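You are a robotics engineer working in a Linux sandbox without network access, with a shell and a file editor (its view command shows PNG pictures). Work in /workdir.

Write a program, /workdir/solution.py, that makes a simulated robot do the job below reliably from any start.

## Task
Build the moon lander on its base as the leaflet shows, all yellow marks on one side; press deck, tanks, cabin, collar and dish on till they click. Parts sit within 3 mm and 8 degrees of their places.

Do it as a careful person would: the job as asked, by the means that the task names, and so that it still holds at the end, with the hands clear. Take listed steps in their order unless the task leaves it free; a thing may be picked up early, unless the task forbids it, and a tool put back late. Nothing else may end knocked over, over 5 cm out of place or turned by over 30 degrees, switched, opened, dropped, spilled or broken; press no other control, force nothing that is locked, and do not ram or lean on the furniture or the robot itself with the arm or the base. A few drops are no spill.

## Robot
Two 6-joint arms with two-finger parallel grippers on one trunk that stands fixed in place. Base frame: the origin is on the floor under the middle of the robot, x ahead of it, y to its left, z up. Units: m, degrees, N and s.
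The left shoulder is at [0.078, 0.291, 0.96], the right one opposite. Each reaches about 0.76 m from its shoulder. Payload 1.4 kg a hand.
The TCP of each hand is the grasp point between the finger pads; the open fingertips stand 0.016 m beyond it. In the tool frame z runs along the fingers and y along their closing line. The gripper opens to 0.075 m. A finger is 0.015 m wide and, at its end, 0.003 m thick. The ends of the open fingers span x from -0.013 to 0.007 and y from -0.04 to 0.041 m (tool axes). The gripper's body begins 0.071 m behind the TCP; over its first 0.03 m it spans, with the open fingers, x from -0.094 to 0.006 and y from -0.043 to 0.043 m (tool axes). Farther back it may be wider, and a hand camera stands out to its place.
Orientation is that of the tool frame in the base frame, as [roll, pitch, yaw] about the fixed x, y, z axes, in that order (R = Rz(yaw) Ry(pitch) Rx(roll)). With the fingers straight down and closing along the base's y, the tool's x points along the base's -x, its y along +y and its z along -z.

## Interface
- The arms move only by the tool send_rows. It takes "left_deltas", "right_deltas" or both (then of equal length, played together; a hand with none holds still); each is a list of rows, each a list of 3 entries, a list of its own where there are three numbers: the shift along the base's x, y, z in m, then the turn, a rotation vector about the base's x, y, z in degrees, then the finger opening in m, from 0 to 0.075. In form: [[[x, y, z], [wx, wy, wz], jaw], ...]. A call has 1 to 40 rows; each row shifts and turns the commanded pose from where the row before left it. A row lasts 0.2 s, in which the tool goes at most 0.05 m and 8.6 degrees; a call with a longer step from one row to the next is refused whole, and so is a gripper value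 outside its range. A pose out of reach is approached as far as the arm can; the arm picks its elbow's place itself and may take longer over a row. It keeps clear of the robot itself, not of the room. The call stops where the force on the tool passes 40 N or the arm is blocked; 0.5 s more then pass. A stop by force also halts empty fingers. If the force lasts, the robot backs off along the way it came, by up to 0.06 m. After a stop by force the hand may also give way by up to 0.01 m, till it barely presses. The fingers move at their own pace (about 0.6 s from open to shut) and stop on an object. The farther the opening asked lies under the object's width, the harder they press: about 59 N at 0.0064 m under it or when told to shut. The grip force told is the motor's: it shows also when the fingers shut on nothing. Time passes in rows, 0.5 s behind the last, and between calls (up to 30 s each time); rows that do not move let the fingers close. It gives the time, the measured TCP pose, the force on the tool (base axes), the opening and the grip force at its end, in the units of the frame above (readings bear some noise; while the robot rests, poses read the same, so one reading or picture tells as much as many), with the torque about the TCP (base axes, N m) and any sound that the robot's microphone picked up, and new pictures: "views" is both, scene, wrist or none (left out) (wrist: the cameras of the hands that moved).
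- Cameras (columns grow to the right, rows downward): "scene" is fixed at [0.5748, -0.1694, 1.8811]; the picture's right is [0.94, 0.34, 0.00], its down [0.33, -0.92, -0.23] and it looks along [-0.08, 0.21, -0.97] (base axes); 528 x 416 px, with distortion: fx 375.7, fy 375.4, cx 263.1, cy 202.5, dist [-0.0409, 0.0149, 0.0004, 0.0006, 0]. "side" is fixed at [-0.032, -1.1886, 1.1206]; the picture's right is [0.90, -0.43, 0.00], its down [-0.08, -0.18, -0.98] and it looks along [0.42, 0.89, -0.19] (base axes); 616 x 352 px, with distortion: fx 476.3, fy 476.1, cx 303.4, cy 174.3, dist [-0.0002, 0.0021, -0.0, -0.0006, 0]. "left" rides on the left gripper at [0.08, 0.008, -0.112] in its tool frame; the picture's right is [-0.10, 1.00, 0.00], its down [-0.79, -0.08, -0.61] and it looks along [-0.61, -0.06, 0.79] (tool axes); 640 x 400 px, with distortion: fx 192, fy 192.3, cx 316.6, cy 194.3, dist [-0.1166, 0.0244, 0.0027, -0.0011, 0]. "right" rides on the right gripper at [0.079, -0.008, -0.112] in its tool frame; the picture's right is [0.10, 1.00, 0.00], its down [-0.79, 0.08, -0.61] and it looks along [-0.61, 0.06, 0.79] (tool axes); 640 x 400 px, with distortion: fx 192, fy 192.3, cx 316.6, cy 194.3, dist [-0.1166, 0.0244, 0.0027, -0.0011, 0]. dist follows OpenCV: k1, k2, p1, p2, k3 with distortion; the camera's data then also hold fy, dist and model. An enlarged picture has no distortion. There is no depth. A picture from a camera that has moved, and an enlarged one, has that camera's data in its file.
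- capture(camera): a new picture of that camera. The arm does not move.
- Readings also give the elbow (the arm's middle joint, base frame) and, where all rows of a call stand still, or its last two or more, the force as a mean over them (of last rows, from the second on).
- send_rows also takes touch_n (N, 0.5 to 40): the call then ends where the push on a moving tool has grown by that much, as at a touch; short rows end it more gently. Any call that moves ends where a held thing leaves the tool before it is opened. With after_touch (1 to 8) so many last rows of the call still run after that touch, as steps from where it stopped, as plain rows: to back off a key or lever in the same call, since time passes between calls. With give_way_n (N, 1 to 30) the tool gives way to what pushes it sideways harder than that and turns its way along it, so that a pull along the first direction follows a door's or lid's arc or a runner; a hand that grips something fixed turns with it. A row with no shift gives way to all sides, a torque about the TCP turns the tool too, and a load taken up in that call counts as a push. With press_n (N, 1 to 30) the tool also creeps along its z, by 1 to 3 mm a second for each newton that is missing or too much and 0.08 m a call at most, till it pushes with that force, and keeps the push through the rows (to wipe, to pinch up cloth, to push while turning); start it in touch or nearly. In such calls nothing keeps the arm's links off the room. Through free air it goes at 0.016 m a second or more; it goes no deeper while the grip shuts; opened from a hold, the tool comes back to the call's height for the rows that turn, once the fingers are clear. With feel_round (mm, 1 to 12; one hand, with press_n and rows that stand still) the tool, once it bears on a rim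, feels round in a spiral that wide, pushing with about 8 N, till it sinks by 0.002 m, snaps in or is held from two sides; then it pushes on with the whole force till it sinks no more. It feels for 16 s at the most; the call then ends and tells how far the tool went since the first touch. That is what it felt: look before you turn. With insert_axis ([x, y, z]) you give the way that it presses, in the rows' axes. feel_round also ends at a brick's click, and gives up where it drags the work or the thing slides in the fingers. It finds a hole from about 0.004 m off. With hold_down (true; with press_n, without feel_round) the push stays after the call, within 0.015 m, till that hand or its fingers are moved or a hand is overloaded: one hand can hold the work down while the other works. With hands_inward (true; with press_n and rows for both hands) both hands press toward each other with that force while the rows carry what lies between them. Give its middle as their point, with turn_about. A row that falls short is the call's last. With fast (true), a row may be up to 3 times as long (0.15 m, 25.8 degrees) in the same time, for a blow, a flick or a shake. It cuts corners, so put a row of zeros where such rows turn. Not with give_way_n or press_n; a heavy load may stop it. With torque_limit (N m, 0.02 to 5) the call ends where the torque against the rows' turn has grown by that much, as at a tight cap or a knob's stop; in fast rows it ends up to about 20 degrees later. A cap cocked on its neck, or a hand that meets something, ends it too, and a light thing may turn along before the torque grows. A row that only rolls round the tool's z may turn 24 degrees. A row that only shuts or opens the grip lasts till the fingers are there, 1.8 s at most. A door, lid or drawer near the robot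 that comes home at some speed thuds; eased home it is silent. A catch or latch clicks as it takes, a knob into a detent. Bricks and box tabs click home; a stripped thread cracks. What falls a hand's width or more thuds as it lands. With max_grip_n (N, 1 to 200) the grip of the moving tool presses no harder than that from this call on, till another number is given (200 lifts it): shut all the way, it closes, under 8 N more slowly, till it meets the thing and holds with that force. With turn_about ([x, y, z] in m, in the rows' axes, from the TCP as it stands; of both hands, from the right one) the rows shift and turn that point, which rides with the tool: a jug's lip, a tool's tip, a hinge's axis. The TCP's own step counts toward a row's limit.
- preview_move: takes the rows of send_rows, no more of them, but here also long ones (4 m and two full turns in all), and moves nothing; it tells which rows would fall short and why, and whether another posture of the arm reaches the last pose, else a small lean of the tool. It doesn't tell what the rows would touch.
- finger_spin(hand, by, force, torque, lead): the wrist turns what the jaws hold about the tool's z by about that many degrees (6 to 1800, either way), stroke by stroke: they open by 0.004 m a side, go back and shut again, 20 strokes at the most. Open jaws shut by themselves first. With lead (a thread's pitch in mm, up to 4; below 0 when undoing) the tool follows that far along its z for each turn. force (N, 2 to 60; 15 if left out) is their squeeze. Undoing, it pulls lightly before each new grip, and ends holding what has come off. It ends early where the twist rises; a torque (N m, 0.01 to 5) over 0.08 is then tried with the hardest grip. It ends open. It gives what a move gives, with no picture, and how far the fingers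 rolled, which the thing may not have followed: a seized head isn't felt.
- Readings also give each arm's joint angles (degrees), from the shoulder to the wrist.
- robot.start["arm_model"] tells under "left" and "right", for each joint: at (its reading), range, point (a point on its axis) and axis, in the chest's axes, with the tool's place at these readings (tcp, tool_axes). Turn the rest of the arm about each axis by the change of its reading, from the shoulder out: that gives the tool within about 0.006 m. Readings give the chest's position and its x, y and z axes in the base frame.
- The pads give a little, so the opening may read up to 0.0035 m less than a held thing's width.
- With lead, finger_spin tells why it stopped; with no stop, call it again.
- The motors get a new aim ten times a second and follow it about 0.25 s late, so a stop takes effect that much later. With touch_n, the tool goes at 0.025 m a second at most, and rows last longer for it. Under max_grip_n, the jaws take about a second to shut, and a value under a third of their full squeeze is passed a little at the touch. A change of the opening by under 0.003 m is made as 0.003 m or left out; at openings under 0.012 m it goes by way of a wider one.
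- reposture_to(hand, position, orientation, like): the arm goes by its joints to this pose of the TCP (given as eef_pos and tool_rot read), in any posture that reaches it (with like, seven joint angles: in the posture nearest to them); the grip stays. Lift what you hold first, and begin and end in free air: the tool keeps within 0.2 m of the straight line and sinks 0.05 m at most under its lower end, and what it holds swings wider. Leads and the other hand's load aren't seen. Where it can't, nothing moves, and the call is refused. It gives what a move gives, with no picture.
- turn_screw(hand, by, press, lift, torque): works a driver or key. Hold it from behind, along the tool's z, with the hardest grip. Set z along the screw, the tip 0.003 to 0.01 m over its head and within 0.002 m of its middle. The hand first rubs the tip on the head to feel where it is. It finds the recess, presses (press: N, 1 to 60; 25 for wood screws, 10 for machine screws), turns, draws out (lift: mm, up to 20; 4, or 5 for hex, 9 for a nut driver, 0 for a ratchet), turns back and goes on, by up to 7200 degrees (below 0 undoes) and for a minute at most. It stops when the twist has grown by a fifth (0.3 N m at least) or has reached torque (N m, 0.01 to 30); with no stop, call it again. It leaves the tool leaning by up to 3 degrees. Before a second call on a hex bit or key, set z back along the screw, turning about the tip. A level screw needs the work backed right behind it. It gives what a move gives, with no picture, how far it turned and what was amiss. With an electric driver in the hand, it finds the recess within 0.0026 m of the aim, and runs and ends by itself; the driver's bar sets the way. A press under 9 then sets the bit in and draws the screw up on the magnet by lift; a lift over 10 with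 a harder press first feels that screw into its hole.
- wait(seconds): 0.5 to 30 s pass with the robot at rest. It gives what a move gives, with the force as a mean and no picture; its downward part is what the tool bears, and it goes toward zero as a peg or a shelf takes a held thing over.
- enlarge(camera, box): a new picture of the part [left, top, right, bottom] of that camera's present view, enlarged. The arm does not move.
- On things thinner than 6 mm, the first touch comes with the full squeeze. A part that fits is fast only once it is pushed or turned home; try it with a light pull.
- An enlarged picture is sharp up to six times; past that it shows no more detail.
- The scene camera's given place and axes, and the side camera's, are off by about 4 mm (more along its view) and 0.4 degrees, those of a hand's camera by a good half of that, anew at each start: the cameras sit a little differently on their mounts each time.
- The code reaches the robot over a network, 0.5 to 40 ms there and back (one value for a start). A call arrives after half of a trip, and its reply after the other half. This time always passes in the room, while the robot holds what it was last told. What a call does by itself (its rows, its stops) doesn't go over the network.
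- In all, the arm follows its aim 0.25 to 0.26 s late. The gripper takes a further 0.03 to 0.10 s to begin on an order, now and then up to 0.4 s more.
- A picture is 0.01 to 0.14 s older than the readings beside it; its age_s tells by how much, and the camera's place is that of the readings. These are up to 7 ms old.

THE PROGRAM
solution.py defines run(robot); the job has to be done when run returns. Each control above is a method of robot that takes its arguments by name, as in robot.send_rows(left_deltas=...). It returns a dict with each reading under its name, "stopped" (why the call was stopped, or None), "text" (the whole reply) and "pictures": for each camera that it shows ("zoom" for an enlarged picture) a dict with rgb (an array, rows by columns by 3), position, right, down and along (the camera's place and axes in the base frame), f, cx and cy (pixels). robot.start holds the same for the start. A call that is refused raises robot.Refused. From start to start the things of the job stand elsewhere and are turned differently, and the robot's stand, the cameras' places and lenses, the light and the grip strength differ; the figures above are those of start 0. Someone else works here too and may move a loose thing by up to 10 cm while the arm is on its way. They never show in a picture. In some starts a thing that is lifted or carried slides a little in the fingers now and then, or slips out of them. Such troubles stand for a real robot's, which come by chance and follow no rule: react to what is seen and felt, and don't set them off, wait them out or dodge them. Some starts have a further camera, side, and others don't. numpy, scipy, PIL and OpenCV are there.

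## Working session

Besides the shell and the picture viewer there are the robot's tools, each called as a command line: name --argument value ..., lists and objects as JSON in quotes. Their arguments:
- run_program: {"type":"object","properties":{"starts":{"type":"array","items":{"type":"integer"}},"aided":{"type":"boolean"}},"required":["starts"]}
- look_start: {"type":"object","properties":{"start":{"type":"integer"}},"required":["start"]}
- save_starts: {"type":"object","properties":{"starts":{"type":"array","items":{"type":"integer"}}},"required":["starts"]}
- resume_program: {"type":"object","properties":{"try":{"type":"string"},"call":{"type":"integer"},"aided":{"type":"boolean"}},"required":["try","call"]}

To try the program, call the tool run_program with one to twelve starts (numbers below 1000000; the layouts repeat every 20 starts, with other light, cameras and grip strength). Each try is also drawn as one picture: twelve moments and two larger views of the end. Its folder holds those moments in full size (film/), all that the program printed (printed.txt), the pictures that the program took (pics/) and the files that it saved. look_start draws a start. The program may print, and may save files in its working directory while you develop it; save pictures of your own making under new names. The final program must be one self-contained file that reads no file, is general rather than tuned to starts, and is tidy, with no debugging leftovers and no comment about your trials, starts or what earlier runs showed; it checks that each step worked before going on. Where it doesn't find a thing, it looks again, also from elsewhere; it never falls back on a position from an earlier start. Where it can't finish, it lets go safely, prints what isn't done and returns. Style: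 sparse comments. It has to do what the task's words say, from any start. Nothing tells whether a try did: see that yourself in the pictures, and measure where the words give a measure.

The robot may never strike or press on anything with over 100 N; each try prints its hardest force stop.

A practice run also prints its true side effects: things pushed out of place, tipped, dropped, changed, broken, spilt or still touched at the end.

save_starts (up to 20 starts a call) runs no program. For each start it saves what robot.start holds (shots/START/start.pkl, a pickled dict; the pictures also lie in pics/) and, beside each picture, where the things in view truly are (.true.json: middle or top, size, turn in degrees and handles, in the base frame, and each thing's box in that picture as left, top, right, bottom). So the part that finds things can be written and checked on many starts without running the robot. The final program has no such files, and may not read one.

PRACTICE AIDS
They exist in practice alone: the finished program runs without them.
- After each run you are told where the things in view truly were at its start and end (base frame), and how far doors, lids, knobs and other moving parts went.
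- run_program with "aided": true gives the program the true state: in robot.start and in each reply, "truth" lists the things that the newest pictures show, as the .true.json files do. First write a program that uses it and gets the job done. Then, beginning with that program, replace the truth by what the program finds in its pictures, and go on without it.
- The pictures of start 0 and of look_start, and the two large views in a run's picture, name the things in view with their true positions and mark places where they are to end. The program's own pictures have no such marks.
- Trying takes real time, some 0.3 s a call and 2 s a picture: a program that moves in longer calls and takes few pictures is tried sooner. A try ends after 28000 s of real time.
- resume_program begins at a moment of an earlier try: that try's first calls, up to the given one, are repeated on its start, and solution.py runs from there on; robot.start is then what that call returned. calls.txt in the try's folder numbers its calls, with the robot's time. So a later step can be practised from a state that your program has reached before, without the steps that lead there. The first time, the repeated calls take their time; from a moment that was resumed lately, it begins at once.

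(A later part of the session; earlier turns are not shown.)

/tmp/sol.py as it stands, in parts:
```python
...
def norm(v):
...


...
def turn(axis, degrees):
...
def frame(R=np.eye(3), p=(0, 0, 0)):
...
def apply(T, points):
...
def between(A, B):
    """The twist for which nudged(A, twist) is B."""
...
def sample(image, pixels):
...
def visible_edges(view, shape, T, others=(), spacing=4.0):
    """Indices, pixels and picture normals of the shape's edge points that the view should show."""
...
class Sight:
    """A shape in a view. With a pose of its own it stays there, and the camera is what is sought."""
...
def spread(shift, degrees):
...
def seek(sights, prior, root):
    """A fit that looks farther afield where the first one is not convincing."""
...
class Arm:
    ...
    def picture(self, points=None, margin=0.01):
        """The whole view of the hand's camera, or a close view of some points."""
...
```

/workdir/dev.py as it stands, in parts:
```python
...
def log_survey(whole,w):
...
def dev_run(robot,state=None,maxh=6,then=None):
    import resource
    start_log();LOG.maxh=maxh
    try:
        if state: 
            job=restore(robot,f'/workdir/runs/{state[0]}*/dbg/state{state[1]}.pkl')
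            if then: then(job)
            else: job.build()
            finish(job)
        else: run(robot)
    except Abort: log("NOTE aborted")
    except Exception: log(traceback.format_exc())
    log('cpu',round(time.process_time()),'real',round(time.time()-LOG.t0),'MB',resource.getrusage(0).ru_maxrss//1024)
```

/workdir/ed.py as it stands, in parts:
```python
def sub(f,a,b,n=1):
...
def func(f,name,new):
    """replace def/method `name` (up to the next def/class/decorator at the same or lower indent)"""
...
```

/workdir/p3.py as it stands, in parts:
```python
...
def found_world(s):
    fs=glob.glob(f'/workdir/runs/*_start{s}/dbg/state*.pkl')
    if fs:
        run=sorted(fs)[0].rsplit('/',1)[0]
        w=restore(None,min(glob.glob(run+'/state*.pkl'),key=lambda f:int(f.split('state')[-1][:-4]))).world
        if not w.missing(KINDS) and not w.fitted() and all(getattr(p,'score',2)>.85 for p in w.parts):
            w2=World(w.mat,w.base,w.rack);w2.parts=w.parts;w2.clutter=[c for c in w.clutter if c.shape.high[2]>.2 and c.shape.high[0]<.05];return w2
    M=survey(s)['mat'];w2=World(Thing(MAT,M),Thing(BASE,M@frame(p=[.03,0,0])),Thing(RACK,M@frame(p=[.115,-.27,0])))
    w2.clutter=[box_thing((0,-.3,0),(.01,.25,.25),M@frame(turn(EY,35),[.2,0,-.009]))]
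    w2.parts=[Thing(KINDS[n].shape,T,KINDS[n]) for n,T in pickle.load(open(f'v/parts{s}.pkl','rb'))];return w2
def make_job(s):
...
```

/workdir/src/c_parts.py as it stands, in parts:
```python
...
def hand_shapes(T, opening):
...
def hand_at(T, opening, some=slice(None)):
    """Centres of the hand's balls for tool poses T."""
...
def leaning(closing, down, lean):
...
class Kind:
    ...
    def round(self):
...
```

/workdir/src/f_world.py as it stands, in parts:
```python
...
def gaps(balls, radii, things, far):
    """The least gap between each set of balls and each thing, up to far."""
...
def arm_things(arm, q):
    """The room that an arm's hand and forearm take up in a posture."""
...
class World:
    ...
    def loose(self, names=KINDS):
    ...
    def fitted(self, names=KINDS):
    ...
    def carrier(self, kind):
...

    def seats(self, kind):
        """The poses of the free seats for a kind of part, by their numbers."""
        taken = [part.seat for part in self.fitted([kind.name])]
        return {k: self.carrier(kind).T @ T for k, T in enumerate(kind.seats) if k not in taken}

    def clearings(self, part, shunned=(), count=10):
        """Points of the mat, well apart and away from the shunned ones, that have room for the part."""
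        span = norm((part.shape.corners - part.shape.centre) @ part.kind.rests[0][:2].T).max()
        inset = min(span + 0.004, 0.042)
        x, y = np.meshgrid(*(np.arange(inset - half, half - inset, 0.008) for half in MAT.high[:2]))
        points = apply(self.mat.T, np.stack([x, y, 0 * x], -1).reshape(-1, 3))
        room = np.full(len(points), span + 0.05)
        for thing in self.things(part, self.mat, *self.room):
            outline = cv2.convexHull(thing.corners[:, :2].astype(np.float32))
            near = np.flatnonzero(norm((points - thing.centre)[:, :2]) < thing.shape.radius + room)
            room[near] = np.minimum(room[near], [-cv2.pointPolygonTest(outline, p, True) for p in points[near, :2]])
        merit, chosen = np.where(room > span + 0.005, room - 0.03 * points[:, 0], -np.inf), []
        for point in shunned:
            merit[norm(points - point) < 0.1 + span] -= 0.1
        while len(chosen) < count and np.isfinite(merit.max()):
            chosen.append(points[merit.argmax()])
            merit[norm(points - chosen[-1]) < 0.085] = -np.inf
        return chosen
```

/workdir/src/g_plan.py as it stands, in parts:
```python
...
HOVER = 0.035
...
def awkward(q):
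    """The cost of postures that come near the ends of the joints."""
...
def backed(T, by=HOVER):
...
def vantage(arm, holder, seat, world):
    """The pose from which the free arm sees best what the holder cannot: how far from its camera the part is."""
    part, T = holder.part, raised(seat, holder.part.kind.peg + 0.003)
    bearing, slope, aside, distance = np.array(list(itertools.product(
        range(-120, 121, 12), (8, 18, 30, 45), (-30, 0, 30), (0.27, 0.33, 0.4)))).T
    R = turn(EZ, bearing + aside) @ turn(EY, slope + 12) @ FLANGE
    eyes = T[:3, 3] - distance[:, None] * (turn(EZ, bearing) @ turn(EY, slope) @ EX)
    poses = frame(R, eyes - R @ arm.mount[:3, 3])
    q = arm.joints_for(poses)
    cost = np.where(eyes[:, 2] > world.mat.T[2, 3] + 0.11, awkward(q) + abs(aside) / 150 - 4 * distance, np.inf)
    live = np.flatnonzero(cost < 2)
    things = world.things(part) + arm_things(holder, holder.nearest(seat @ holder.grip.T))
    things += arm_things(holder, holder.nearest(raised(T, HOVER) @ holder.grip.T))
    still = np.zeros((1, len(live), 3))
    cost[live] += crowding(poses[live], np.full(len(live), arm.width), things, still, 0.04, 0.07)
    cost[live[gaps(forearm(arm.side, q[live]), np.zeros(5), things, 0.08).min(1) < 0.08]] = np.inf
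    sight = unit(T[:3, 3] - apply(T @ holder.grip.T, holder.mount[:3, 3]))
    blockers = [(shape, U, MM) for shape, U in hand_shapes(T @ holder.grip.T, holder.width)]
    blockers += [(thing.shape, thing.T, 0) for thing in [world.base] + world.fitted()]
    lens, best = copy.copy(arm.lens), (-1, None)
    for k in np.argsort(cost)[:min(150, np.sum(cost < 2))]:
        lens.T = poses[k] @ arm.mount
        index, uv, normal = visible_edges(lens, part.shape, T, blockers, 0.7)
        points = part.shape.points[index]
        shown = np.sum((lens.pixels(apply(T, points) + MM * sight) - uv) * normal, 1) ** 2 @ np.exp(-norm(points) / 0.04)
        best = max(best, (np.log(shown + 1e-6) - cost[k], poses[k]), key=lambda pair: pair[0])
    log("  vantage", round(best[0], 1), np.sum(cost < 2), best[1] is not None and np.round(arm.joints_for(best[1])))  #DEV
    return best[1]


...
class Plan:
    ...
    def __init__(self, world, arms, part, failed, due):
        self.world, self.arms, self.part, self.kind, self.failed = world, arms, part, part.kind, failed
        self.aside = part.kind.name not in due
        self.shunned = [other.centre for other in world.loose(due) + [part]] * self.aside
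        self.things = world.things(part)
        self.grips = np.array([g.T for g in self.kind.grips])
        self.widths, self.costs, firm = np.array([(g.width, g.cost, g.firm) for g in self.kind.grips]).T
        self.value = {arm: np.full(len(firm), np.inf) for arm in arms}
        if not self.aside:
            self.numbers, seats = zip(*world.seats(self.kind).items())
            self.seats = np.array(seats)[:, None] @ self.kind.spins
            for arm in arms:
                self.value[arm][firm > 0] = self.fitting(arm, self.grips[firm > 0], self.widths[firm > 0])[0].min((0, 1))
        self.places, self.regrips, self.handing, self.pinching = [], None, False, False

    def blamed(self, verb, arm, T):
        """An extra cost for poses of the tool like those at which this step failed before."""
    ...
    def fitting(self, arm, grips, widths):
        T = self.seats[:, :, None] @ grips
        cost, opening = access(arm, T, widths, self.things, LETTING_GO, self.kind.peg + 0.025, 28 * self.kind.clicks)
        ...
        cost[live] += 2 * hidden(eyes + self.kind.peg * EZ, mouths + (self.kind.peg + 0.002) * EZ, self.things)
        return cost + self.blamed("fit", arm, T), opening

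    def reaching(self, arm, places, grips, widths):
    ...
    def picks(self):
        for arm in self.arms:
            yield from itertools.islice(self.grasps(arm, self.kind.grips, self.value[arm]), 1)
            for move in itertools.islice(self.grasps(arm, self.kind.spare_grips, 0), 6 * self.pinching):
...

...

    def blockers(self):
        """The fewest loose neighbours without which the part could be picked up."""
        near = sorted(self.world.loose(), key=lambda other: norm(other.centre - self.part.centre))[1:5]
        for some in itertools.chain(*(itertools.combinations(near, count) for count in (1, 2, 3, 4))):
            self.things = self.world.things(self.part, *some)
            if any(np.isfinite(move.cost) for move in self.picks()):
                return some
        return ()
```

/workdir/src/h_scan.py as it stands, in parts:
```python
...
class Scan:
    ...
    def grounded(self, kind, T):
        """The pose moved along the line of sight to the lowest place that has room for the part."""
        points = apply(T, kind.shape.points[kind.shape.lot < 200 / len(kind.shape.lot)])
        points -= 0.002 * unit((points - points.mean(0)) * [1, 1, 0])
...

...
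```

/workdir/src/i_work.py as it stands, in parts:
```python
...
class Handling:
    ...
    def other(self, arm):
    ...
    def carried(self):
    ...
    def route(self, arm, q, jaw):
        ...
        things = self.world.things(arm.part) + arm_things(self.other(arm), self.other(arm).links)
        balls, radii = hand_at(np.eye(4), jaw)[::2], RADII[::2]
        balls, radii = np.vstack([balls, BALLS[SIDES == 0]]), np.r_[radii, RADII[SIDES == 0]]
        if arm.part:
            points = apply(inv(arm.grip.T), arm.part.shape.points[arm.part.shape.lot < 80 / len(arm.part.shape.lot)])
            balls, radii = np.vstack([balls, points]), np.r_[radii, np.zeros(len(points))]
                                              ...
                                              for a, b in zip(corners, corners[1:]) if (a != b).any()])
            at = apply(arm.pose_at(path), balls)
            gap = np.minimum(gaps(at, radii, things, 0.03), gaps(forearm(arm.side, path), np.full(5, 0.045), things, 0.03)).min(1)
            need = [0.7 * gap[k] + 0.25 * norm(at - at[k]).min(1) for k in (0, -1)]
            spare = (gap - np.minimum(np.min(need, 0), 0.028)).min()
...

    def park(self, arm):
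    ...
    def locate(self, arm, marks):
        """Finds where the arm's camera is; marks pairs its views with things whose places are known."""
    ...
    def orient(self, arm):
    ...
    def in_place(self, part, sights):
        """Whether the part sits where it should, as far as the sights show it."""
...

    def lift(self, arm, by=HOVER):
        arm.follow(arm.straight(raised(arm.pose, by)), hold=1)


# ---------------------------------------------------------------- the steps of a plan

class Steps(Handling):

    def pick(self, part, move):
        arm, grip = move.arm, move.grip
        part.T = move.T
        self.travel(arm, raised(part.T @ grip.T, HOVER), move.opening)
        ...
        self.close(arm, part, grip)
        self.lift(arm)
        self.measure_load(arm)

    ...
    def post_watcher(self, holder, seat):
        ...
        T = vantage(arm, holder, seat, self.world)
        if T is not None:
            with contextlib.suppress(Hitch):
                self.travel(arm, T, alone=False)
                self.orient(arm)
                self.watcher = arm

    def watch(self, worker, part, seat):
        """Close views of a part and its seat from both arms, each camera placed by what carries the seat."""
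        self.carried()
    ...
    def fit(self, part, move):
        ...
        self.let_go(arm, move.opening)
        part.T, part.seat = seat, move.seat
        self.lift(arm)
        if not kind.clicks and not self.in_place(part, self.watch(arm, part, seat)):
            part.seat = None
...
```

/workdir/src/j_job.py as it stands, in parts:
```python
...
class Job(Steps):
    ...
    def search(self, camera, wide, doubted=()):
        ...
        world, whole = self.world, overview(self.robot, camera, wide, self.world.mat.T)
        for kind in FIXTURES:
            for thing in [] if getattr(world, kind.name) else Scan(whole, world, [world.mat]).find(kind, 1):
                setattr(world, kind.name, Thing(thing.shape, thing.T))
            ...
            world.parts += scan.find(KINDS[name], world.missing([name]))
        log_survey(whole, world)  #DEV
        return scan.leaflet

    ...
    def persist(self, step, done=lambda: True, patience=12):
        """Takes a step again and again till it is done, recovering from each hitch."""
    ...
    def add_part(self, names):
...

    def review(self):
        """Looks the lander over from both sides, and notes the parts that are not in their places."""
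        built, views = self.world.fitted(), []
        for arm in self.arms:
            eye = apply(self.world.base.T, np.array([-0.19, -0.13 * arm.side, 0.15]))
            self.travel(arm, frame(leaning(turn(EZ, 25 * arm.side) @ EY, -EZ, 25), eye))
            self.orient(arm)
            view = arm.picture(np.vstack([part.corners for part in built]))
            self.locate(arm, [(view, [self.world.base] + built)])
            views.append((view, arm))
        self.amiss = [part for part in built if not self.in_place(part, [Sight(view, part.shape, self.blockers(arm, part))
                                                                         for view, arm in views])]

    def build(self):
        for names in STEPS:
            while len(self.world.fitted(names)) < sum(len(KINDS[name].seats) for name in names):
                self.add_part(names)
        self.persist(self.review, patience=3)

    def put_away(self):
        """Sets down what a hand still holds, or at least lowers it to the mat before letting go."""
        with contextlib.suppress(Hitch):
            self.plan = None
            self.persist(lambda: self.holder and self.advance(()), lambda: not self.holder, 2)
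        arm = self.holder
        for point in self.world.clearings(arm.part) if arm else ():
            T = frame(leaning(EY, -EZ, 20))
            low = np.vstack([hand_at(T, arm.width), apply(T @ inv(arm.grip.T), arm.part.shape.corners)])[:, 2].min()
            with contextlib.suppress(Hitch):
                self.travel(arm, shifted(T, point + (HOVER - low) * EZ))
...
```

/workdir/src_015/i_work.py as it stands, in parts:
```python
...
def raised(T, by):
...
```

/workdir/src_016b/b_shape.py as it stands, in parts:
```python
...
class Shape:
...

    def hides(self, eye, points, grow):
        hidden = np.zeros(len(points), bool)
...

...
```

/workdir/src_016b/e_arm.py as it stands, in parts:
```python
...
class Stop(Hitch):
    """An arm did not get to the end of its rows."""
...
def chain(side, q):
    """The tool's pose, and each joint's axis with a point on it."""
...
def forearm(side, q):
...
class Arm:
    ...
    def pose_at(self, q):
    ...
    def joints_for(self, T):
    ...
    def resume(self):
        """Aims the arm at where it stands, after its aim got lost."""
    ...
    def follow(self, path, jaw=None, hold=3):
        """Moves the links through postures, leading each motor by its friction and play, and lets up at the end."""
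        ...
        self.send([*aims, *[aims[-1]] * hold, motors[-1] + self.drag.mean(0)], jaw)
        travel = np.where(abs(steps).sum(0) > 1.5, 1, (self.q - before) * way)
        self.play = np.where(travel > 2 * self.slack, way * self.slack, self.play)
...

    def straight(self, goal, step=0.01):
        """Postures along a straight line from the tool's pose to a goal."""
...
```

```bash
cd /workdir && cat > /tmp/e.py <<'E'
import sys;sys.path.insert(0,'/workdir')
from ed import *
I='src/i_work.py';J='src/j_job.py';W='src/f_world.py';G='src/g_plan.py'
sub(I,'''        balls, radii = hand_at(np.eye(4), jaw)[::2], RADII[::2]
        balls, radii = np.vstack([balls, BALLS[SIDES == 0]]), np.r_[radii, RADII[SIDES == 0]]
''','''        some = [np.flatnonzero(SIDES)[k::3] for k in (0, 1)] + [SIDES == 0]
        balls = np.vstack([hand_at(np.eye(4), width, k) for width, k in zip((arm.width, jaw, jaw), some)])
        radii = np.concatenate([RADII[k] for k in some])
''')
sub(I,'''            at = apply(arm.pose_at(path), balls)
            gap = np.minimum(gaps(at, radii, things, 0.03), gaps(forearm(arm.side, path), np.full(5, 0.045), things, 0.03)).min(1)
''','''            tested = np.vstack([np.linspace(*path[:2], 6), path[2:-2], np.linspace(*path[-2:], 6)])
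            at = apply(arm.pose_at(tested), balls)
            gap = np.minimum(gaps(at, radii, things, 0.03), gaps(forearm(arm.side, tested), np.full(5, 0.045), things, 0.03)).min(1)
''')
sub(I,'''    def lift(self, arm, by=HOVER):
        arm.follow(arm.straight(raised(arm.pose, by)), hold=1)
''','''    def lift(self, arm, by=HOVER):
        arm.follow(arm.straight(raised(arm.pose, by)), hold=1)

    def withdraw(self, arm):
        """Takes the empty hand away: upwards, or backwards where a finger lies under something."""
        self.carried()
        things, T = self.world.things() + arm_things(self.other(arm), self.other(arm).links), arm.pose
        ways = np.array([EZ, -T[:3, 2]])[:, None] * np.linspace(0.002, HOVER, 12)[:, None]
        up, back = gaps(hand_at(T, arm.width) + ways[:, :, None], RADII, things, 0.002).min((1, 2))
        arm.follow(arm.straight(backed(T) if back > up + 0.001 else raised(T, HOVER)), hold=1)
''')
sub(I,'''        part.T, part.seat = seat, move.seat
        self.lift(arm)
''','''        part.T, part.seat = seat, move.seat
        self.withdraw(arm)
''')
sub(I,'''        if T is not None:
            with contextlib.suppress(Hitch):
                self.travel(arm, T, alone=False)
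                self.orient(arm)
                self.watcher = arm
''','''        try:
            if T is not None:
                self.travel(arm, T, alone=False)
                self.orient(arm)
                self.watcher = arm
        except Hitch:
            self.park(arm)
''')
sub(G,'things, still, 0.04, 0.07)','things, still, 0.05, 0.09)')
sub(G,'np.zeros(5), things, 0.08).min(1) < 0.08]]','np.zeros(5), things, 0.09).min(1) < 0.09]]')
sub('src/e_arm.py','''        travel = np.where(abs(steps)''','''        if abs(self.q - motors[-1]).max() > 12:
            self.resume()
            raise Stop(f"the {self.name} arm was held back")
        travel = np.where(abs(steps)''')
sub(J,'''        for arm in self.arms:
            if arm.part and arm.width''','''        for arm in sorted(self.arms, key=lambda arm: bool(arm.part)):
            if arm.part and arm.width''')
sub(J,'''                    self.lift(arm)
        if self.holder:''','''                    (self.lift if arm.part else self.withdraw)(arm)
        if self.holder:''')
sub(J,'''        for kind in FIXTURES:
''','''        if world.base:
            world.follow_base(whole)
        for kind in FIXTURES:
''')
sub(J,'''        log_survey(whole, world)  #DEV
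''','''        world.settle_found()
        log_survey(whole, world)  #DEV
''')
func(W,'seats','''
    def seats(self, kind):
        """The poses of the free seats for a kind of part, by their numbers."""
        taken = [part.seat for part in self.fitted([kind.name])]
        return {k: self.carrier(kind).T @ T for k, T in enumerate(kind.seats) if k not in taken}

    def follow_base(self, view):
        """Finds the base again; if it has been pushed, so has all that is built on it."""
        built = [self.base] + self.fitted()
        sight = Sight(view, BASE, [(part.shape, part.T, 0.0) for part in built[1:]])
        found = seek([sight], self.base.T, spread(8, 5)[:, [0, 1, 5]])
        log("  NOTE base", round(found.score, 2), np.round(between(self.base.T, found.T) / MM, 1))  #DEV
        if found.score > 0.4 and norm(apply(found.T, BASE.corners) - self.base.corners).max() > 0.002:
            push = found.T @ inv(self.base.T)
            for thing in built:
                thing.T = push @ thing.T

    def settle_found(self):
        """Counts parts as fitted that are found on their seats and need no click."""
        for part in self.loose():
            kind = part.kind
            if not kind.clicks and (kind.carrier == "base" or self.fitted([kind.carrier])):
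                for (k, T), spin in itertools.product(self.seats(kind).items(), kind.spins):
                    if (part.off(T @ spin) < (0.003, 8)).all():
                        part.T, part.seat = T @ spin, k
''')
sub(G,'''        return cost + self.blamed("fit", arm, T), opening
''','''        return cost + self.blamed("fit", arm, T) + np.where(self.covered, np.inf, 0)[:, None, None], opening
''')
sub(G,'''            for arm in arms:
                self.value[arm][firm''','''            points = apply(self.seats[:, 0], self.kind.shape.sample(200))
            others = [other for other in world.loose() if other is not part]
            self.covered = (gaps(points, np.zeros(points.shape[1]), others, 0.001) < 0.001).any(1)
            for arm in arms:
                self.value[arm][firm''')
sub(I,'arm.part.shape.points[arm.part.shape.lot < 80 / len(arm.part.shape.lot)]','arm.part.shape.sample(80)')
sub('src/h_scan.py','kind.shape.points[kind.shape.lot < 200 / len(kind.shape.lot)]','kind.shape.sample(200)')
sub('src/b_shape.py','''    def hides(self, eye''','''    def sample(self, count):
        return self.points[self.lot < count / len(self.lot)]

    def hides(self, eye''')
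func(G,'blockers','''
    def blockers(self):
        """What lies on the part's seats, or else the fewest neighbours without which it could be picked up."""
        if not self.aside and self.covering.any(1).all():
            return list(itertools.compress(self.others, self.covering.any(0)))
        near = sorted(self.others, key=lambda other: norm(other.centre - self.part.centre))[:4]
        for some in itertools.chain(*(itertools.combinations(near, count) for count in (1, 2, 3, 4))):
            self.things = self.world.things(self.part, *some)
            if any(np.isfinite(move.cost) for move in self.picks()):
                return some
        return ()
''')
sub(G,'''            others = [other for other in world.loose() if other is not part]
            self.covered = (gaps(points, np.zeros(points.shape[1]), others, 0.001) < 0.001).any(1)
''','''            self.covering = gaps(points, np.zeros(points.shape[1]), self.others, 0.001) < 0.001
''')
sub(G,'np.where(self.covered, np.inf, 0)','np.where(self.covering.any(1), np.inf, 0)')
sub(G,'''        self.things = world.things(part)
''','''        self.things, self.others = world.things(part), [other for other in world.loose() if other is not part]
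''')
E
python /tmp/e.py; cat > /tmp/r.py <<'E'
import sys;sys.path.insert(0,'/workdir')
from p3 import *
for s in (40,55,56):
  job=make_job(s);w=job.world
  for step in STEPS:
    for part in w.loose(step): S=w.seats(part.kind);part.seat=list(S)[0];part.T=S[part.seat]
  for off,yaw,lean in (((-.19,.13,.15),25,25),((-.17,.17,.24),35,35),((-.15,.2,.22),50,40),((-.2,.15,.25),30,45),((-.1,.22,.26),60,30)):
    n=0;qs=[]
    for arm in job.arms:
        T=frame(leaning(turn(EZ,yaw*arm.side)@EY,-EZ,lean),apply(w.base.T,np.multiply(off,[1,-arm.side,1])));q=arm.joints_for(T);qs.append(round(float(awkward(q)),1))
        v=copy.copy(arm.lens);v.T=T@arm.mount;v.riders=[(sh,inv(v.T)@U,.004) for sh,U in hand_shapes(T,.04)]
        n=n+np.array([len(visible_edges(v,p.shape,p.T,job.blockers(arm,p),1.5)[0]) for p in w.parts])
    print(s,off,qs,n)
print([p.kind.name for p in w.parts])
E
python /tmp/r.py
```

```text
40 (-0.19, 0.13, 0.15) [0.0, 0.0] [0 0 0 0 0 0 0 0 0 0 0 0 0 0 0 0]
40 (-0.17, 0.17, 0.24) [0.0, 0.0] [0 0 0 0 0 0 0 0 0 0 0 0 0 0 0 0]
40 (-0.15, 0.2, 0.22) [0.0, 0.0] [0 0 0 0 0 0 0 0 0 0 0 0 0 0 0 0]
40 (-0.2, 0.15, 0.25) [0.0, 0.0] [0 0 0 0 0 0 0 0 0 0 0 0 0 0 0 0]
40 (-0.1, 0.22, 0.26) [0.0, 0.0] [0 0 0 0 0 0 0 0 0 0 0 0 0 0 0 0]
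55 (-0.19, 0.13, 0.15) [0.0, 0.0] [0 0 0 0 0 0 0 0 0 0 0 0 0 0 0 0]
55 (-0.17, 0.17, 0.24) [0.0, 0.0] [0 0 0 0 0 0 0 0 0 0 0 0 0 0 0 0]
55 (-0.15, 0.2, 0.22) [0.0, 0.0] [0 0 0 0 0 0 0 0 0 0 0 0 0 0 0 0]
55 (-0.2, 0.15, 0.25) [0.0, 0.0] [0 0 0 0 0 0 0 0 0 0 0 0 0 0 0 0]
55 (-0.1, 0.22, 0.26) [0.0, 0.0] [0 0 0 0 0 0 0 0 0 0 0 0 0 0 0 0]
56 (-0.19, 0.13, 0.15) [0.0, 0.0] [0 0 0 0 0 0 0 0 0 0 0 0 0 0 0 0]
56 (-0.17, 0.17, 0.24) [0.0, 0.0] [0 0 0 0 0 0 0 0 0 0 0 0 0 0 0 0]
56 (-0.15, 0.2, 0.22) [0.0, 0.0] [0 0 0 0 0 0 0 0 0 0 0 0 0 0 0 0]
56 (-0.2, 0.15, 0.25) [0.0, 0.0] [0 0 0 0 0 0 0 0 0 0 0 0 0 0 0 0]
56 (-0.1, 0.22, 0.26) [0.0, 0.0] [0 0 0 0 0 0 0 0 0 0 0 0 0 0 0 0]
['deck', 'cabin', 'wing', 'wing', 'bell', 'dish', 'orange tank', 'orange tank', 'white tank', 'white tank', 'rover', 'collar', 'leg', 'leg', 'leg', 'leg']
```

```bash
cd /workdir && sed -i 's/in hand_shapes(T,.04)\]/in hand_shapes(T,.04)[:3]]/' /tmp/r.py && python /tmp/r.py
```

```text
40 (-0.19, 0.13, 0.15) [0.0, 0.0] [308  71  84  70  77   0  42  39   6  27  69   0  19 195 191  13]
40 (-0.17, 0.17, 0.24) [0.0, 0.0] [503 150 183 191  34 152  53  57   2  98 220  64  44 251 254  49]
40 (-0.15, 0.2, 0.22) [0.0, 0.0] [465 214 177 181  72 201  46  54  18  99 209  81  50 239 244  50]
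40 (-0.2, 0.15, 0.25) [0.0, 0.0] [507 256 255 250  59 189  64  65   0  93 239  79  52 262 268  55]
40 (-0.1, 0.22, 0.26) [0.0, 0.0] [414 208 175 174   6 174  17  22  46  88 186  80  59 194 189  58]
55 (-0.19, 0.13, 0.15) [0.0, 0.0] [311  70  79  72  77   0  42  39   5  29  68   0  16 197 192  15]
55 (-0.17, 0.17, 0.24) [0.0, 0.0] [506 143 182 188  34 141  53  56   2  98 219  80  44 252 254  50]
55 (-0.15, 0.2, 0.22) [0.0, 0.0] [465 214 178 175  73 190  46  54  18 100 209 100  50 239 244  50]
55 (-0.2, 0.15, 0.25) [0.0, 0.0] [506 256 251 250  58 173  64  65   0  93 239  96  52 262 267  55]
55 (-0.1, 0.22, 0.26) [0.0, 0.0] [412 208 171 176   6 160  18  22  46  88 186  99  59 194 186  58]
56 (-0.19, 0.13, 0.15) [0.0, 0.0] [309  69  84  75  78   0  42  39   6  29  69   0  18 195 192  14]
56 (-0.17, 0.17, 0.24) [0.0, 0.0] [504 148 184 191  34 138  53  57   2  98 221  64  44 251 254  49]
56 (-0.15, 0.2, 0.22) [0.0, 0.0] [465 214 178 181  73 189  46  54  19 100 209  81  50 239 244  50]
56 (-0.2, 0.15, 0.25) [0.0, 0.0] [506 256 255 250  59 173  64  65   0  93 239  79  52 262 269  55]
56 (-0.1, 0.22, 0.26) [0.0, 0.0] [412 208 174 177   6 161  17  22  46  88 186  80  59 195 189  58]
['deck', 'cabin', 'wing', 'wing', 'bell', 'dish', 'orange tank', 'orange tank', 'white tank', 'white tank', 'rover', 'collar', 'leg', 'leg', 'leg', 'leg']
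```

```bash
cd /workdir && cat > /tmp/e.py <<'E'
import sys;sys.path.insert(0,'/workdir')
from ed import *
J='src/j_job.py'
func(J,'review','''
    def review(self):
        """Looks the lander over from both sides, and notes the parts that are not in their places."""
        sights = {part: [] for part in self.world.fitted()}
        for arm in self.arms:
            beside = self.world.base.T[:3, 3] + [-0.15, -0.2 * arm.side, 0.22]
            self.travel(arm, frame(leaning(turn(EZ, 50 * arm.side) @ EY, -EZ, 40), beside))
            self.orient(arm)
            view = arm.picture(np.vstack([part.corners for part in sights]))
            self.locate(arm, [(view, [self.world.base, *sights])])
            for part in sights:
                sights[part].append(Sight(view, part.shape, self.blockers(arm, part)))
        self.amiss = [part for part in sights if not self.in_place(part, sights[part])]
''')
func(J,'build','''
    def build(self):
        for names in STEPS:
            while len(self.world.fitted(names)) < sum(len(KINDS[name].seats) for name in names):
                self.add_part(names)
        self.persist(self.review, patience=3)

    def mend(self):
        """Fits those parts anew that were found amiss and can still be taken off."""
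        parts = [part for part in self.amiss if part.kind.name in ("rover", "leg", "wing")]
        if parts:
            for part in parts:
                part.seat = None
            self.upset = True
            self.build()
''')
sub(J,'''        job.build()
''','''        job.build()
        job.mend()
''')
E
python /tmp/e.py; cat > solution.py <<'E'
import sys;sys.path.insert(0,'/workdir')
import dev
def run(robot): dev.dev_run(robot,maxh=6)
E
python p3.py "[25]"
```

```text
25 [ 0.61 -0.06] le90:pR9-sR-pR-fR0/50 le91:pR10-sR-pL-fL0/50 le98:pR17-sR-pL-hR-fR0/40 or0:pL5-sL-pR-fR0/40 wh0:pL8-sL-pR-fR2/45 ca0:pL4-sL-pR-fR0/40
```

run_program --starts '[65,76,78,43,44,46,54]'

```text
start 65: the program ran to its end; ended at 1328 s after 1045 calls; force stops 0; side effects: none; picture: runs/018_start65/film.png
truly, at the start (base frame, m): engine bell middle [0.465, 0.095, 0.766], turned -90.0 degrees; landing leg middle [0.482, -0.396, 0.758], turned -22.0 degrees; landing leg middle [0.611, -0.269, 0.758], turned 40.0 degrees; landing leg middle [0.543, -0.229, 0.758], turned -124.0 degrees; landing leg middle [0.625, -0.44, 0.754], turned 0.0 degrees; solar wing middle [0.434, -0.055, 0.756], turned 110.0 degrees; solar wing middle [0.456, -0.206, 0.756], turned -94.0 degrees; moon rover middle [0.457, -0.35, 0.758], turned -55.0 degrees; descent deck middle [0.635, 0.145, 0.774], turned -90.0 degrees; orange lander tank middle [0.672, 0.286, 0.763], turned 121.0 degrees; orange lander tank middle [0.542, 0.199, 0.763], turned 47.0 degrees; white lander tank middle [0.47, 0.447, 0.754], turned -161.0 degrees; white lander tank middle [0.436, 0.151, 0.763], turned 151.0 degrees; crew cabin middle [0.605, 0.389, 0.763], turned -153.0 degrees; docking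 collar middle [0.597, -0.336, 0.759], turned 125.0 degrees; dish antenna middle [0.58, -0.395, 0.761], turned -90.0 degrees
truly, at the end (base frame, m): engine bell middle [0.6, -0.05, 0.79], turned -64.0 degrees; landing leg middle [0.651, 0.001, 0.799], turned 46.0 degrees; landing leg middle [0.55, -0.1, 0.799], turned -135.0 degrees; landing leg middle [0.55, 0.0, 0.799], turned 136.0 degrees; landing leg middle [0.651, -0.101, 0.799], turned -45.0 degrees; solar wing middle [0.6, 0.027, 0.86], turned 90.0 degrees; solar wing middle [0.601, -0.127, 0.86], turned -90.0 degrees; moon rover middle [0.524, -0.05, 0.774], turned -91.0 degrees; descent deck middle [0.601, -0.05, 0.833], turned -90.0 degrees; orange lander tank middle [0.601, -0.09, 0.833], turned 49.0 degrees; orange lander tank middle [0.601, -0.01, 0.833], turned 3.0 degrees; white lander tank middle [0.641, -0.05, 0.833], turned -165.0 degrees; white lander tank middle [0.561, -0.05, 0.833], turned 102.0 degrees; crew cabin middle [0.601, -0.05, 0.873], turned -90.0 degrees; docking collar middle [0.597, -0.336, 0.759], turned 125.0 degrees; dish antenna middle [0.58, -0.395, 0.761], turned -90.0 degrees
Trying again: the wing did not stay on its seat
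Trying again: there is no way on with the wing
Trying again: there is no way on with the wing
Trying again: there is no way on with the wing
Trying again: there is no way on with the wing

start 76: the program ran to its end; ended at 1405 s after 970 calls; force stops 0; side effects: none; picture: runs/018_start76/film.png
truly, at the start (base frame, m): engine bell middle [0.445, 0.073, 0.766], turned -158.0 degrees; landing leg middle [0.67, -0.265, 0.783], turned -164.0 degrees; landing leg middle [0.468, -0.287, 0.758], turned 153.0 degrees; landing leg middle [0.676, -0.417, 0.75], turned 134.0 degrees; landing leg middle [0.611, -0.344, 0.758], turned 178.0 degrees; solar wing middle [0.595, -0.176, 0.756], turned -97.0 degrees; solar wing middle [0.475, -0.149, 0.756], turned 23.0 degrees; moon rover middle [0.519, -0.383, 0.758], turned -57.0 degrees; descent deck middle [0.673, 0.217, 0.774], turned -7.0 degrees; orange lander tank middle [0.494, 0.391, 0.763], turned 25.0 degrees; orange lander tank middle [0.473, 0.246, 0.763], turned -84.0 degrees; white lander tank middle [0.481, 0.48, 0.754], turned 48.0 degrees; white lander tank middle [0.527, 0.182, 0.763], turned 72.0 degrees; crew cabin middle [0.737, 0.367, 0.772], turned 52.0 degrees; docking collar middle [0.57, -0.269, 0.759], turned 167.0 degrees; dish antenna middle [0.463, -0.422, 0.755], turned -4.0 degrees
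truly, at the end (base frame, m): engine bell middle [0.6, 0.0, 0.79], turned 145.0 degrees; landing leg middle [0.55, -0.05, 0.799], turned -135.0 degrees; landing leg middle [0.55, 0.051, 0.799], turned 135.0 degrees; landing leg middle [0.651, -0.051, 0.799], turned -46.0 degrees; landing leg middle [0.653, 0.049, 0.799], turned 39.0 degrees; solar wing middle [0.601, -0.077, 0.86], turned -90.0 degrees; solar wing middle [0.601, 0.077, 0.86], turned 90.0 degrees; moon rover middle [0.524, 0.0, 0.774], turned -91.0 degrees; descent deck middle [0.601, 0.0, 0.833], turned -90.0 degrees; orange lander tank middle [0.601, 0.04, 0.833], turned -45.0 degrees; orange lander tank middle [0.601, -0.04, 0.833], turned -68.0 degrees; white lander tank middle [0.641, 0.0, 0.833], turned 49.0 degrees; white lander tank middle [0.561, 0.0, 0.833], turned 56.0 degrees; crew cabin middle [0.601, 0.0, 0.873], turned -90.0 degrees; docking collar middle [0.601, 0.0, 0.9], turned -131.0 degrees; dish antenna middle [0.601, 0.0, 0.916], turned 89.0 degrees
Trying again: the bell is not where it was
Trying again: the left arm cannot reach
Trying again: the fingers missed the wing
The lander is built.

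start 78: the program ran to its end; ended at 1796 s after 1478 calls; force stops 0; side effects: none; picture: runs/018_start78/film.png
truly, at the start (base frame, m): engine bell middle [0.416, 0.086, 0.766], turned 70.0 degrees; landing leg middle [0.665, -0.248, 0.783], turned -180.0 degrees; landing leg middle [0.665, -0.296, 0.783], turned -180.0 degrees; landing leg middle [0.569, -0.415, 0.758], turned -49.0 degrees; landing leg middle [0.665, -0.392, 0.783], turned -180.0 degrees; solar wing middle [0.421, -0.087, 0.756], turned -102.0 degrees; solar wing middle [0.484, -0.202, 0.756], turned 8.0 degrees; moon rover middle [0.568, -0.256, 0.758], turned -120.0 degrees; descent deck middle [0.635, 0.145, 0.774], turned -90.0 degrees; orange lander tank middle [0.538, 0.323, 0.763], turned -139.0 degrees; orange lander tank middle [0.727, 0.217, 0.763], turned 161.0 degrees; white lander tank middle [0.66, 0.439, 0.754], turned -171.0 degrees; white lander tank middle [0.414, 0.164, 0.763], turned 91.0 degrees; crew cabin middle [0.592, 0.258, 0.772], turned -176.0 degrees; docking collar middle [0.449, -0.401, 0.759], turned -79.0 degrees; dish antenna middle [0.508, -0.349, 0.761], turned -128.0 degrees
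truly, at the end (base frame, m): engine bell middle [0.6, -0.049, 0.79], turned 65.0 degrees; landing leg middle [0.55, -0.1, 0.799], turned -134.0 degrees; landing leg middle [0.55, 0.001, 0.799], turned 136.0 degrees; landing leg middle [0.651, -0.1, 0.799], turned -45.0 degrees; landing leg middle [0.651, 0.001, 0.799], turned 45.0 degrees; solar wing middle [0.6, 0.028, 0.86], turned 90.0 degrees; solar wing middle [0.6, -0.127, 0.86], turned -90.0 degrees; moon rover middle [0.523, -0.05, 0.774], turned -90.0 degrees; descent deck middle [0.6, -0.049, 0.833], turned -90.0 degrees; orange lander tank middle [0.6, -0.009, 0.833], turned -144.0 degrees; orange lander tank middle [0.601, -0.089, 0.833], turned 105.0 degrees; white lander tank middle [0.64, -0.049, 0.833], turned 70.0 degrees; white lander tank middle [0.56, -0.05, 0.833], turned 43.0 degrees; crew cabin middle [0.6, -0.049, 0.873], turned -90.0 degrees; docking collar middle [0.6, -0.049, 0.9], turned -7.0 degrees; dish antenna middle [0.6, -0.049, 0.916], turned -93.0 degrees
Trying again: the right arm was stopped
Trying again: the fingers missed the wing
Trying again: the wing does not find its peg
Trying again: the wing does not find its peg
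The lander is built.

start 43: the program ran to its end; ended at 1313 s after 936 calls; force stops 0; side effects: none; picture: runs/018_start43/film.png
truly, at the start (base frame, m): engine bell middle [0.426, 0.064, 0.766], turned -177.0 degrees; landing leg middle [0.457, -0.243, 0.758], turned 101.0 degrees; landing leg middle [0.642, -0.258, 0.758], turned 177.0 degrees; landing leg middle [0.574, -0.39, 0.754], turned -173.0 degrees; landing leg middle [0.609, -0.346, 0.758], turned 87.0 degrees; solar wing middle [0.532, -0.173, 0.756], turned -99.0 degrees; solar wing middle [0.435, -0.113, 0.756], turned 179.0 degrees; moon rover middle [0.637, -0.311, 0.758], turned -12.0 degrees; descent deck middle [0.65, 0.184, 0.774], turned -2.0 degrees; orange lander tank middle [0.559, 0.293, 0.763], turned 29.0 degrees; orange lander tank middle [0.519, 0.193, 0.763], turned -178.0 degrees; white lander tank middle [0.525, 0.343, 0.763], turned 32.0 degrees; white lander tank middle [0.427, 0.207, 0.763], turned -179.0 degrees; crew cabin middle [0.621, 0.423, 0.768], turned -162.0 degrees; docking collar middle [0.514, -0.3, 0.759], turned -1.0 degrees; dish antenna middle [0.458, -0.374, 0.761], turned 14.0 degrees
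truly, at the end (base frame, m): engine bell middle [0.6, 0.0, 0.79], turned 143.0 degrees; landing leg middle [0.652, 0.051, 0.799], turned 44.0 degrees; landing leg middle [0.55, 0.051, 0.799], turned 135.0 degrees; landing leg middle [0.651, -0.05, 0.799], turned -44.0 degrees; landing leg middle [0.549, -0.05, 0.799], turned -136.0 degrees; solar wing middle [0.6, 0.077, 0.86], turned 90.0 degrees; solar wing middle [0.601, -0.077, 0.86], turned -90.0 degrees; moon rover middle [0.523, 0.0, 0.774], turned 90.0 degrees; descent deck middle [0.6, 0.0, 0.833], turned -90.0 degrees; orange lander tank middle [0.601, 0.04, 0.833], turned -17.0 degrees; orange lander tank middle [0.6, -0.04, 0.833], turned -155.0 degrees; white lander tank middle [0.64, 0.0, 0.833], turned 32.0 degrees; white lander tank middle [0.56, 0.0, 0.833], turned 141.0 degrees; crew cabin middle [0.6, 0.0, 0.873], turned -90.0 degrees; docking collar middle [0.6, 0.0, 0.9], turned -14.0 degrees; dish antenna middle [0.6, 0.0, 0.916], turned 16.0 degrees
Trying again: the fingers missed the leg
Trying again: the left arm was stopped
The lander is built.

start 44: the program ran to its end; ended at 1282 s after 1010 calls; force stops 0; side effects: lander cabin is still touched; picture: runs/018_start44/film.png
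truly, at the start (base frame, m): engine bell middle [0.505, 0.28, 0.766], turned 10.0 degrees; landing leg middle [0.513, -0.113, 0.758], turned -107.0 degrees; landing leg middle [0.665, -0.146, 0.783], turned -180.0 degrees; landing leg middle [0.457, -0.082, 0.758], turned -127.0 degrees; landing leg middle [0.577, -0.308, 0.754], turned 19.0 degrees; solar wing middle [0.422, -0.004, 0.756], turned -105.0 degrees; solar wing middle [0.427, 0.126, 0.756], turned 145.0 degrees; moon rover middle [0.471, -0.24, 0.758], turned 53.0 degrees; descent deck middle [0.653, 0.312, 0.774], turned 12.0 degrees; orange lander tank middle [0.383, 0.473, 0.753], turned 88.0 degrees; orange lander tank middle [0.387, 0.296, 0.753], turned 90.0 degrees; white lander tank middle [0.477, 0.596, 0.754], turned 80.0 degrees; white lander tank middle [0.512, 0.347, 0.763], turned 175.0 degrees; crew cabin middle [0.67, 0.506, 0.772], turned 53.0 degrees; docking collar middle [0.565, -0.217, 0.759], turned 7.0 degrees; dish antenna middle [0.494, -0.324, 0.755], turned -157.0 degrees
truly, at the end (base frame, m): engine bell middle [0.604, 0.1, 0.79], turned -60.0 degrees; landing leg middle [0.654, 0.15, 0.799], turned 45.0 degrees; landing leg middle [0.552, 0.049, 0.799], turned -135.0 degrees; landing leg middle [0.553, 0.15, 0.799], turned 134.0 degrees; landing leg middle [0.654, 0.048, 0.799], turned -44.0 degrees; solar wing middle [0.422, -0.004, 0.756], turned -105.0 degrees; solar wing middle [0.428, 0.125, 0.756], turned 145.0 degrees; moon rover middle [0.526, 0.098, 0.774], turned 89.0 degrees; descent deck middle [0.603, 0.099, 0.833], turned -90.0 degrees; orange lander tank middle [0.603, 0.059, 0.833], turned -171.0 degrees; orange lander tank middle [0.603, 0.139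, 0.833], turned -104.0 degrees; white lander tank middle [0.643, 0.099, 0.833], turned 58.0 degrees; white lander tank middle [0.563, 0.099, 0.833], turned 160.0 degrees; crew cabin middle [0.604, 0.099, 0.873], turned 90.0 degrees; docking collar middle [0.566, -0.217, 0.759], turned 7.0 degrees; dish antenna middle [0.494, -0.324, 0.755], turned -157.0 degrees
Trying again: the cabin does not go home
Trying again: the cabin does not go home
Trying again: the cabin does not go home
Trying again: the cabin does not go home
Trying again: the cabin does not go home

start 46: the program ran to its end; ended at 1247 s after 915 calls; force stops 0; side effects: none; picture: runs/018_start46/film.png
truly, at the start (base frame, m): engine bell middle [0.45, 0.062, 0.766], turned 53.0 degrees; landing leg middle [0.527, -0.484, 0.758], turned -87.0 degrees; landing leg middle [0.615, -0.346, 0.783], turned -180.0 degrees; landing leg middle [0.406, -0.361, 0.758], turned 102.0 degrees; landing leg middle [0.601, -0.458, 0.758], turned 16.0 degrees; solar wing middle [0.503, -0.283, 0.756], turned 63.0 degrees; solar wing middle [0.391, -0.249, 0.756], turned 176.0 degrees; moon rover middle [0.466, -0.492, 0.758], turned -134.0 degrees; descent deck middle [0.585, 0.095, 0.774], turned -90.0 degrees; orange lander tank middle [0.417, 0.335, 0.754], turned 11.0 degrees; orange lander tank middle [0.344, 0.066, 0.752], turned -98.0 degrees; white lander tank middle [0.363, 0.247, 0.763], turned -28.0 degrees; white lander tank middle [0.332, 0.002, 0.752], turned 93.0 degrees; crew cabin middle [0.591, 0.234, 0.772], turned -33.0 degrees; docking collar middle [0.489, -0.412, 0.759], turned 174.0 degrees; dish antenna middle [0.408, -0.472, 0.761], turned 166.0 degrees
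truly, at the end (base frame, m): engine bell middle [0.55, -0.1, 0.79], turned -18.0 degrees; landing leg middle [0.601, -0.151, 0.799], turned -46.0 degrees; landing leg middle [0.5, -0.15, 0.799], turned -136.0 degrees; landing leg middle [0.5, -0.049, 0.799], turned 135.0 degrees; landing leg middle [0.602, -0.05, 0.799], turned 44.0 degrees; solar wing middle [0.551, -0.023, 0.86], turned 90.0 degrees; solar wing middle [0.55, -0.177, 0.86], turned -90.0 degrees; moon rover middle [0.474, -0.1, 0.774], turned -91.0 degrees; descent deck middle [0.551, -0.1, 0.833], turned -90.0 degrees; orange lander tank middle [0.551, -0.06, 0.833], turned -109.0 degrees; orange lander tank middle [0.551, -0.14, 0.833], turned -163.0 degrees; white lander tank middle [0.511, -0.1, 0.833], turned -108.0 degrees; white lander tank middle [0.591, -0.1, 0.833], turned -175.0 degrees; crew cabin middle [0.551, -0.1, 0.873], turned -90.0 degrees; docking collar middle [0.551, -0.1, 0.9], turned -113.0 degrees; dish antenna middle [0.551, -0.1, 0.916], turned -77.0 degrees
Trying again: the bell is not where it was
The lander is built.

start 54: the program ran to its end; ended at 591 s after 463 calls; force stops 0; side effects: lander leg2 is still touched; picture: runs/018_start54/film.png
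truly, at the start (base frame, m): engine bell middle [0.349, 0.268, 0.766], turned 29.0 degrees; landing leg middle [0.545, -0.182, 0.76], turned 161.0 degrees; landing leg middle [0.532, -0.211, 0.758], turned -24.0 degrees; landing leg middle [0.593, -0.301, 0.754], turned -163.0 degrees; landing leg middle [0.378, -0.296, 0.754], turned 57.0 degrees; solar wing middle [0.48, -0.086, 0.756], turned -90.0 degrees; solar wing middle [0.336, -0.1, 0.756], turned 112.0 degrees; moon rover middle [0.411, -0.097, 0.758], turned -34.0 degrees; descent deck middle [0.535, 0.295, 0.774], turned -90.0 degrees; orange lander tank middle [0.402, 0.445, 0.763], turned -59.0 degrees; orange lander tank middle [0.434, 0.291, 0.763], turned 94.0 degrees; white lander tank middle [0.473, 0.46, 0.763], turned -110.0 degrees; white lander tank middle [0.349, 0.347, 0.763], turned -171.0 degrees; crew cabin middle [0.564, 0.478, 0.772], turned -55.0 degrees; docking collar middle [0.457, -0.189, 0.759], turned -162.0 degrees; dish antenna middle [0.471, -0.278, 0.761], turned -32.0 degrees
truly, at the end (base frame, m): engine bell middle [0.5, 0.101, 0.79], turned 100.0 degrees; landing leg middle [0.551, 0.049, 0.799], turned -45.0 degrees; landing leg middle [0.449, 0.151, 0.799], turned 136.0 degrees; landing leg middle [0.357, 0.255, 0.783], turned -27.0 degrees; landing leg middle [0.379, -0.296, 0.754], turned 56.0 degrees; solar wing middle [0.48, -0.086, 0.756], turned -90.0 degrees; solar wing middle [0.336, -0.1, 0.756], turned 112.0 degrees; moon rover middle [0.423, 0.101, 0.774], turned -90.0 degrees; descent deck middle [0.5, 0.1, 0.833], turned -90.0 degrees; orange lander tank middle [0.402, 0.445, 0.763], turned -59.0 degrees; orange lander tank middle [0.434, 0.291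, 0.763], turned 94.0 degrees; white lander tank middle [0.473, 0.46, 0.763], turned -110.0 degrees; white lander tank middle [0.349, 0.347, 0.763], turned -171.0 degrees; crew cabin middle [0.564, 0.478, 0.772], turned -55.0 degrees; docking collar middle [0.457, -0.189, 0.759], turned -162.0 degrees; dish antenna middle [0.471, -0.278, 0.761], turned -32.0 degrees
Trying again: the leg is not where it was
Trying again: the fingers missed the leg
Trying again: the fingers missed the leg
Trying again: the leg is not seen in the hand
Trying again: the leg is not seen in the hand
```

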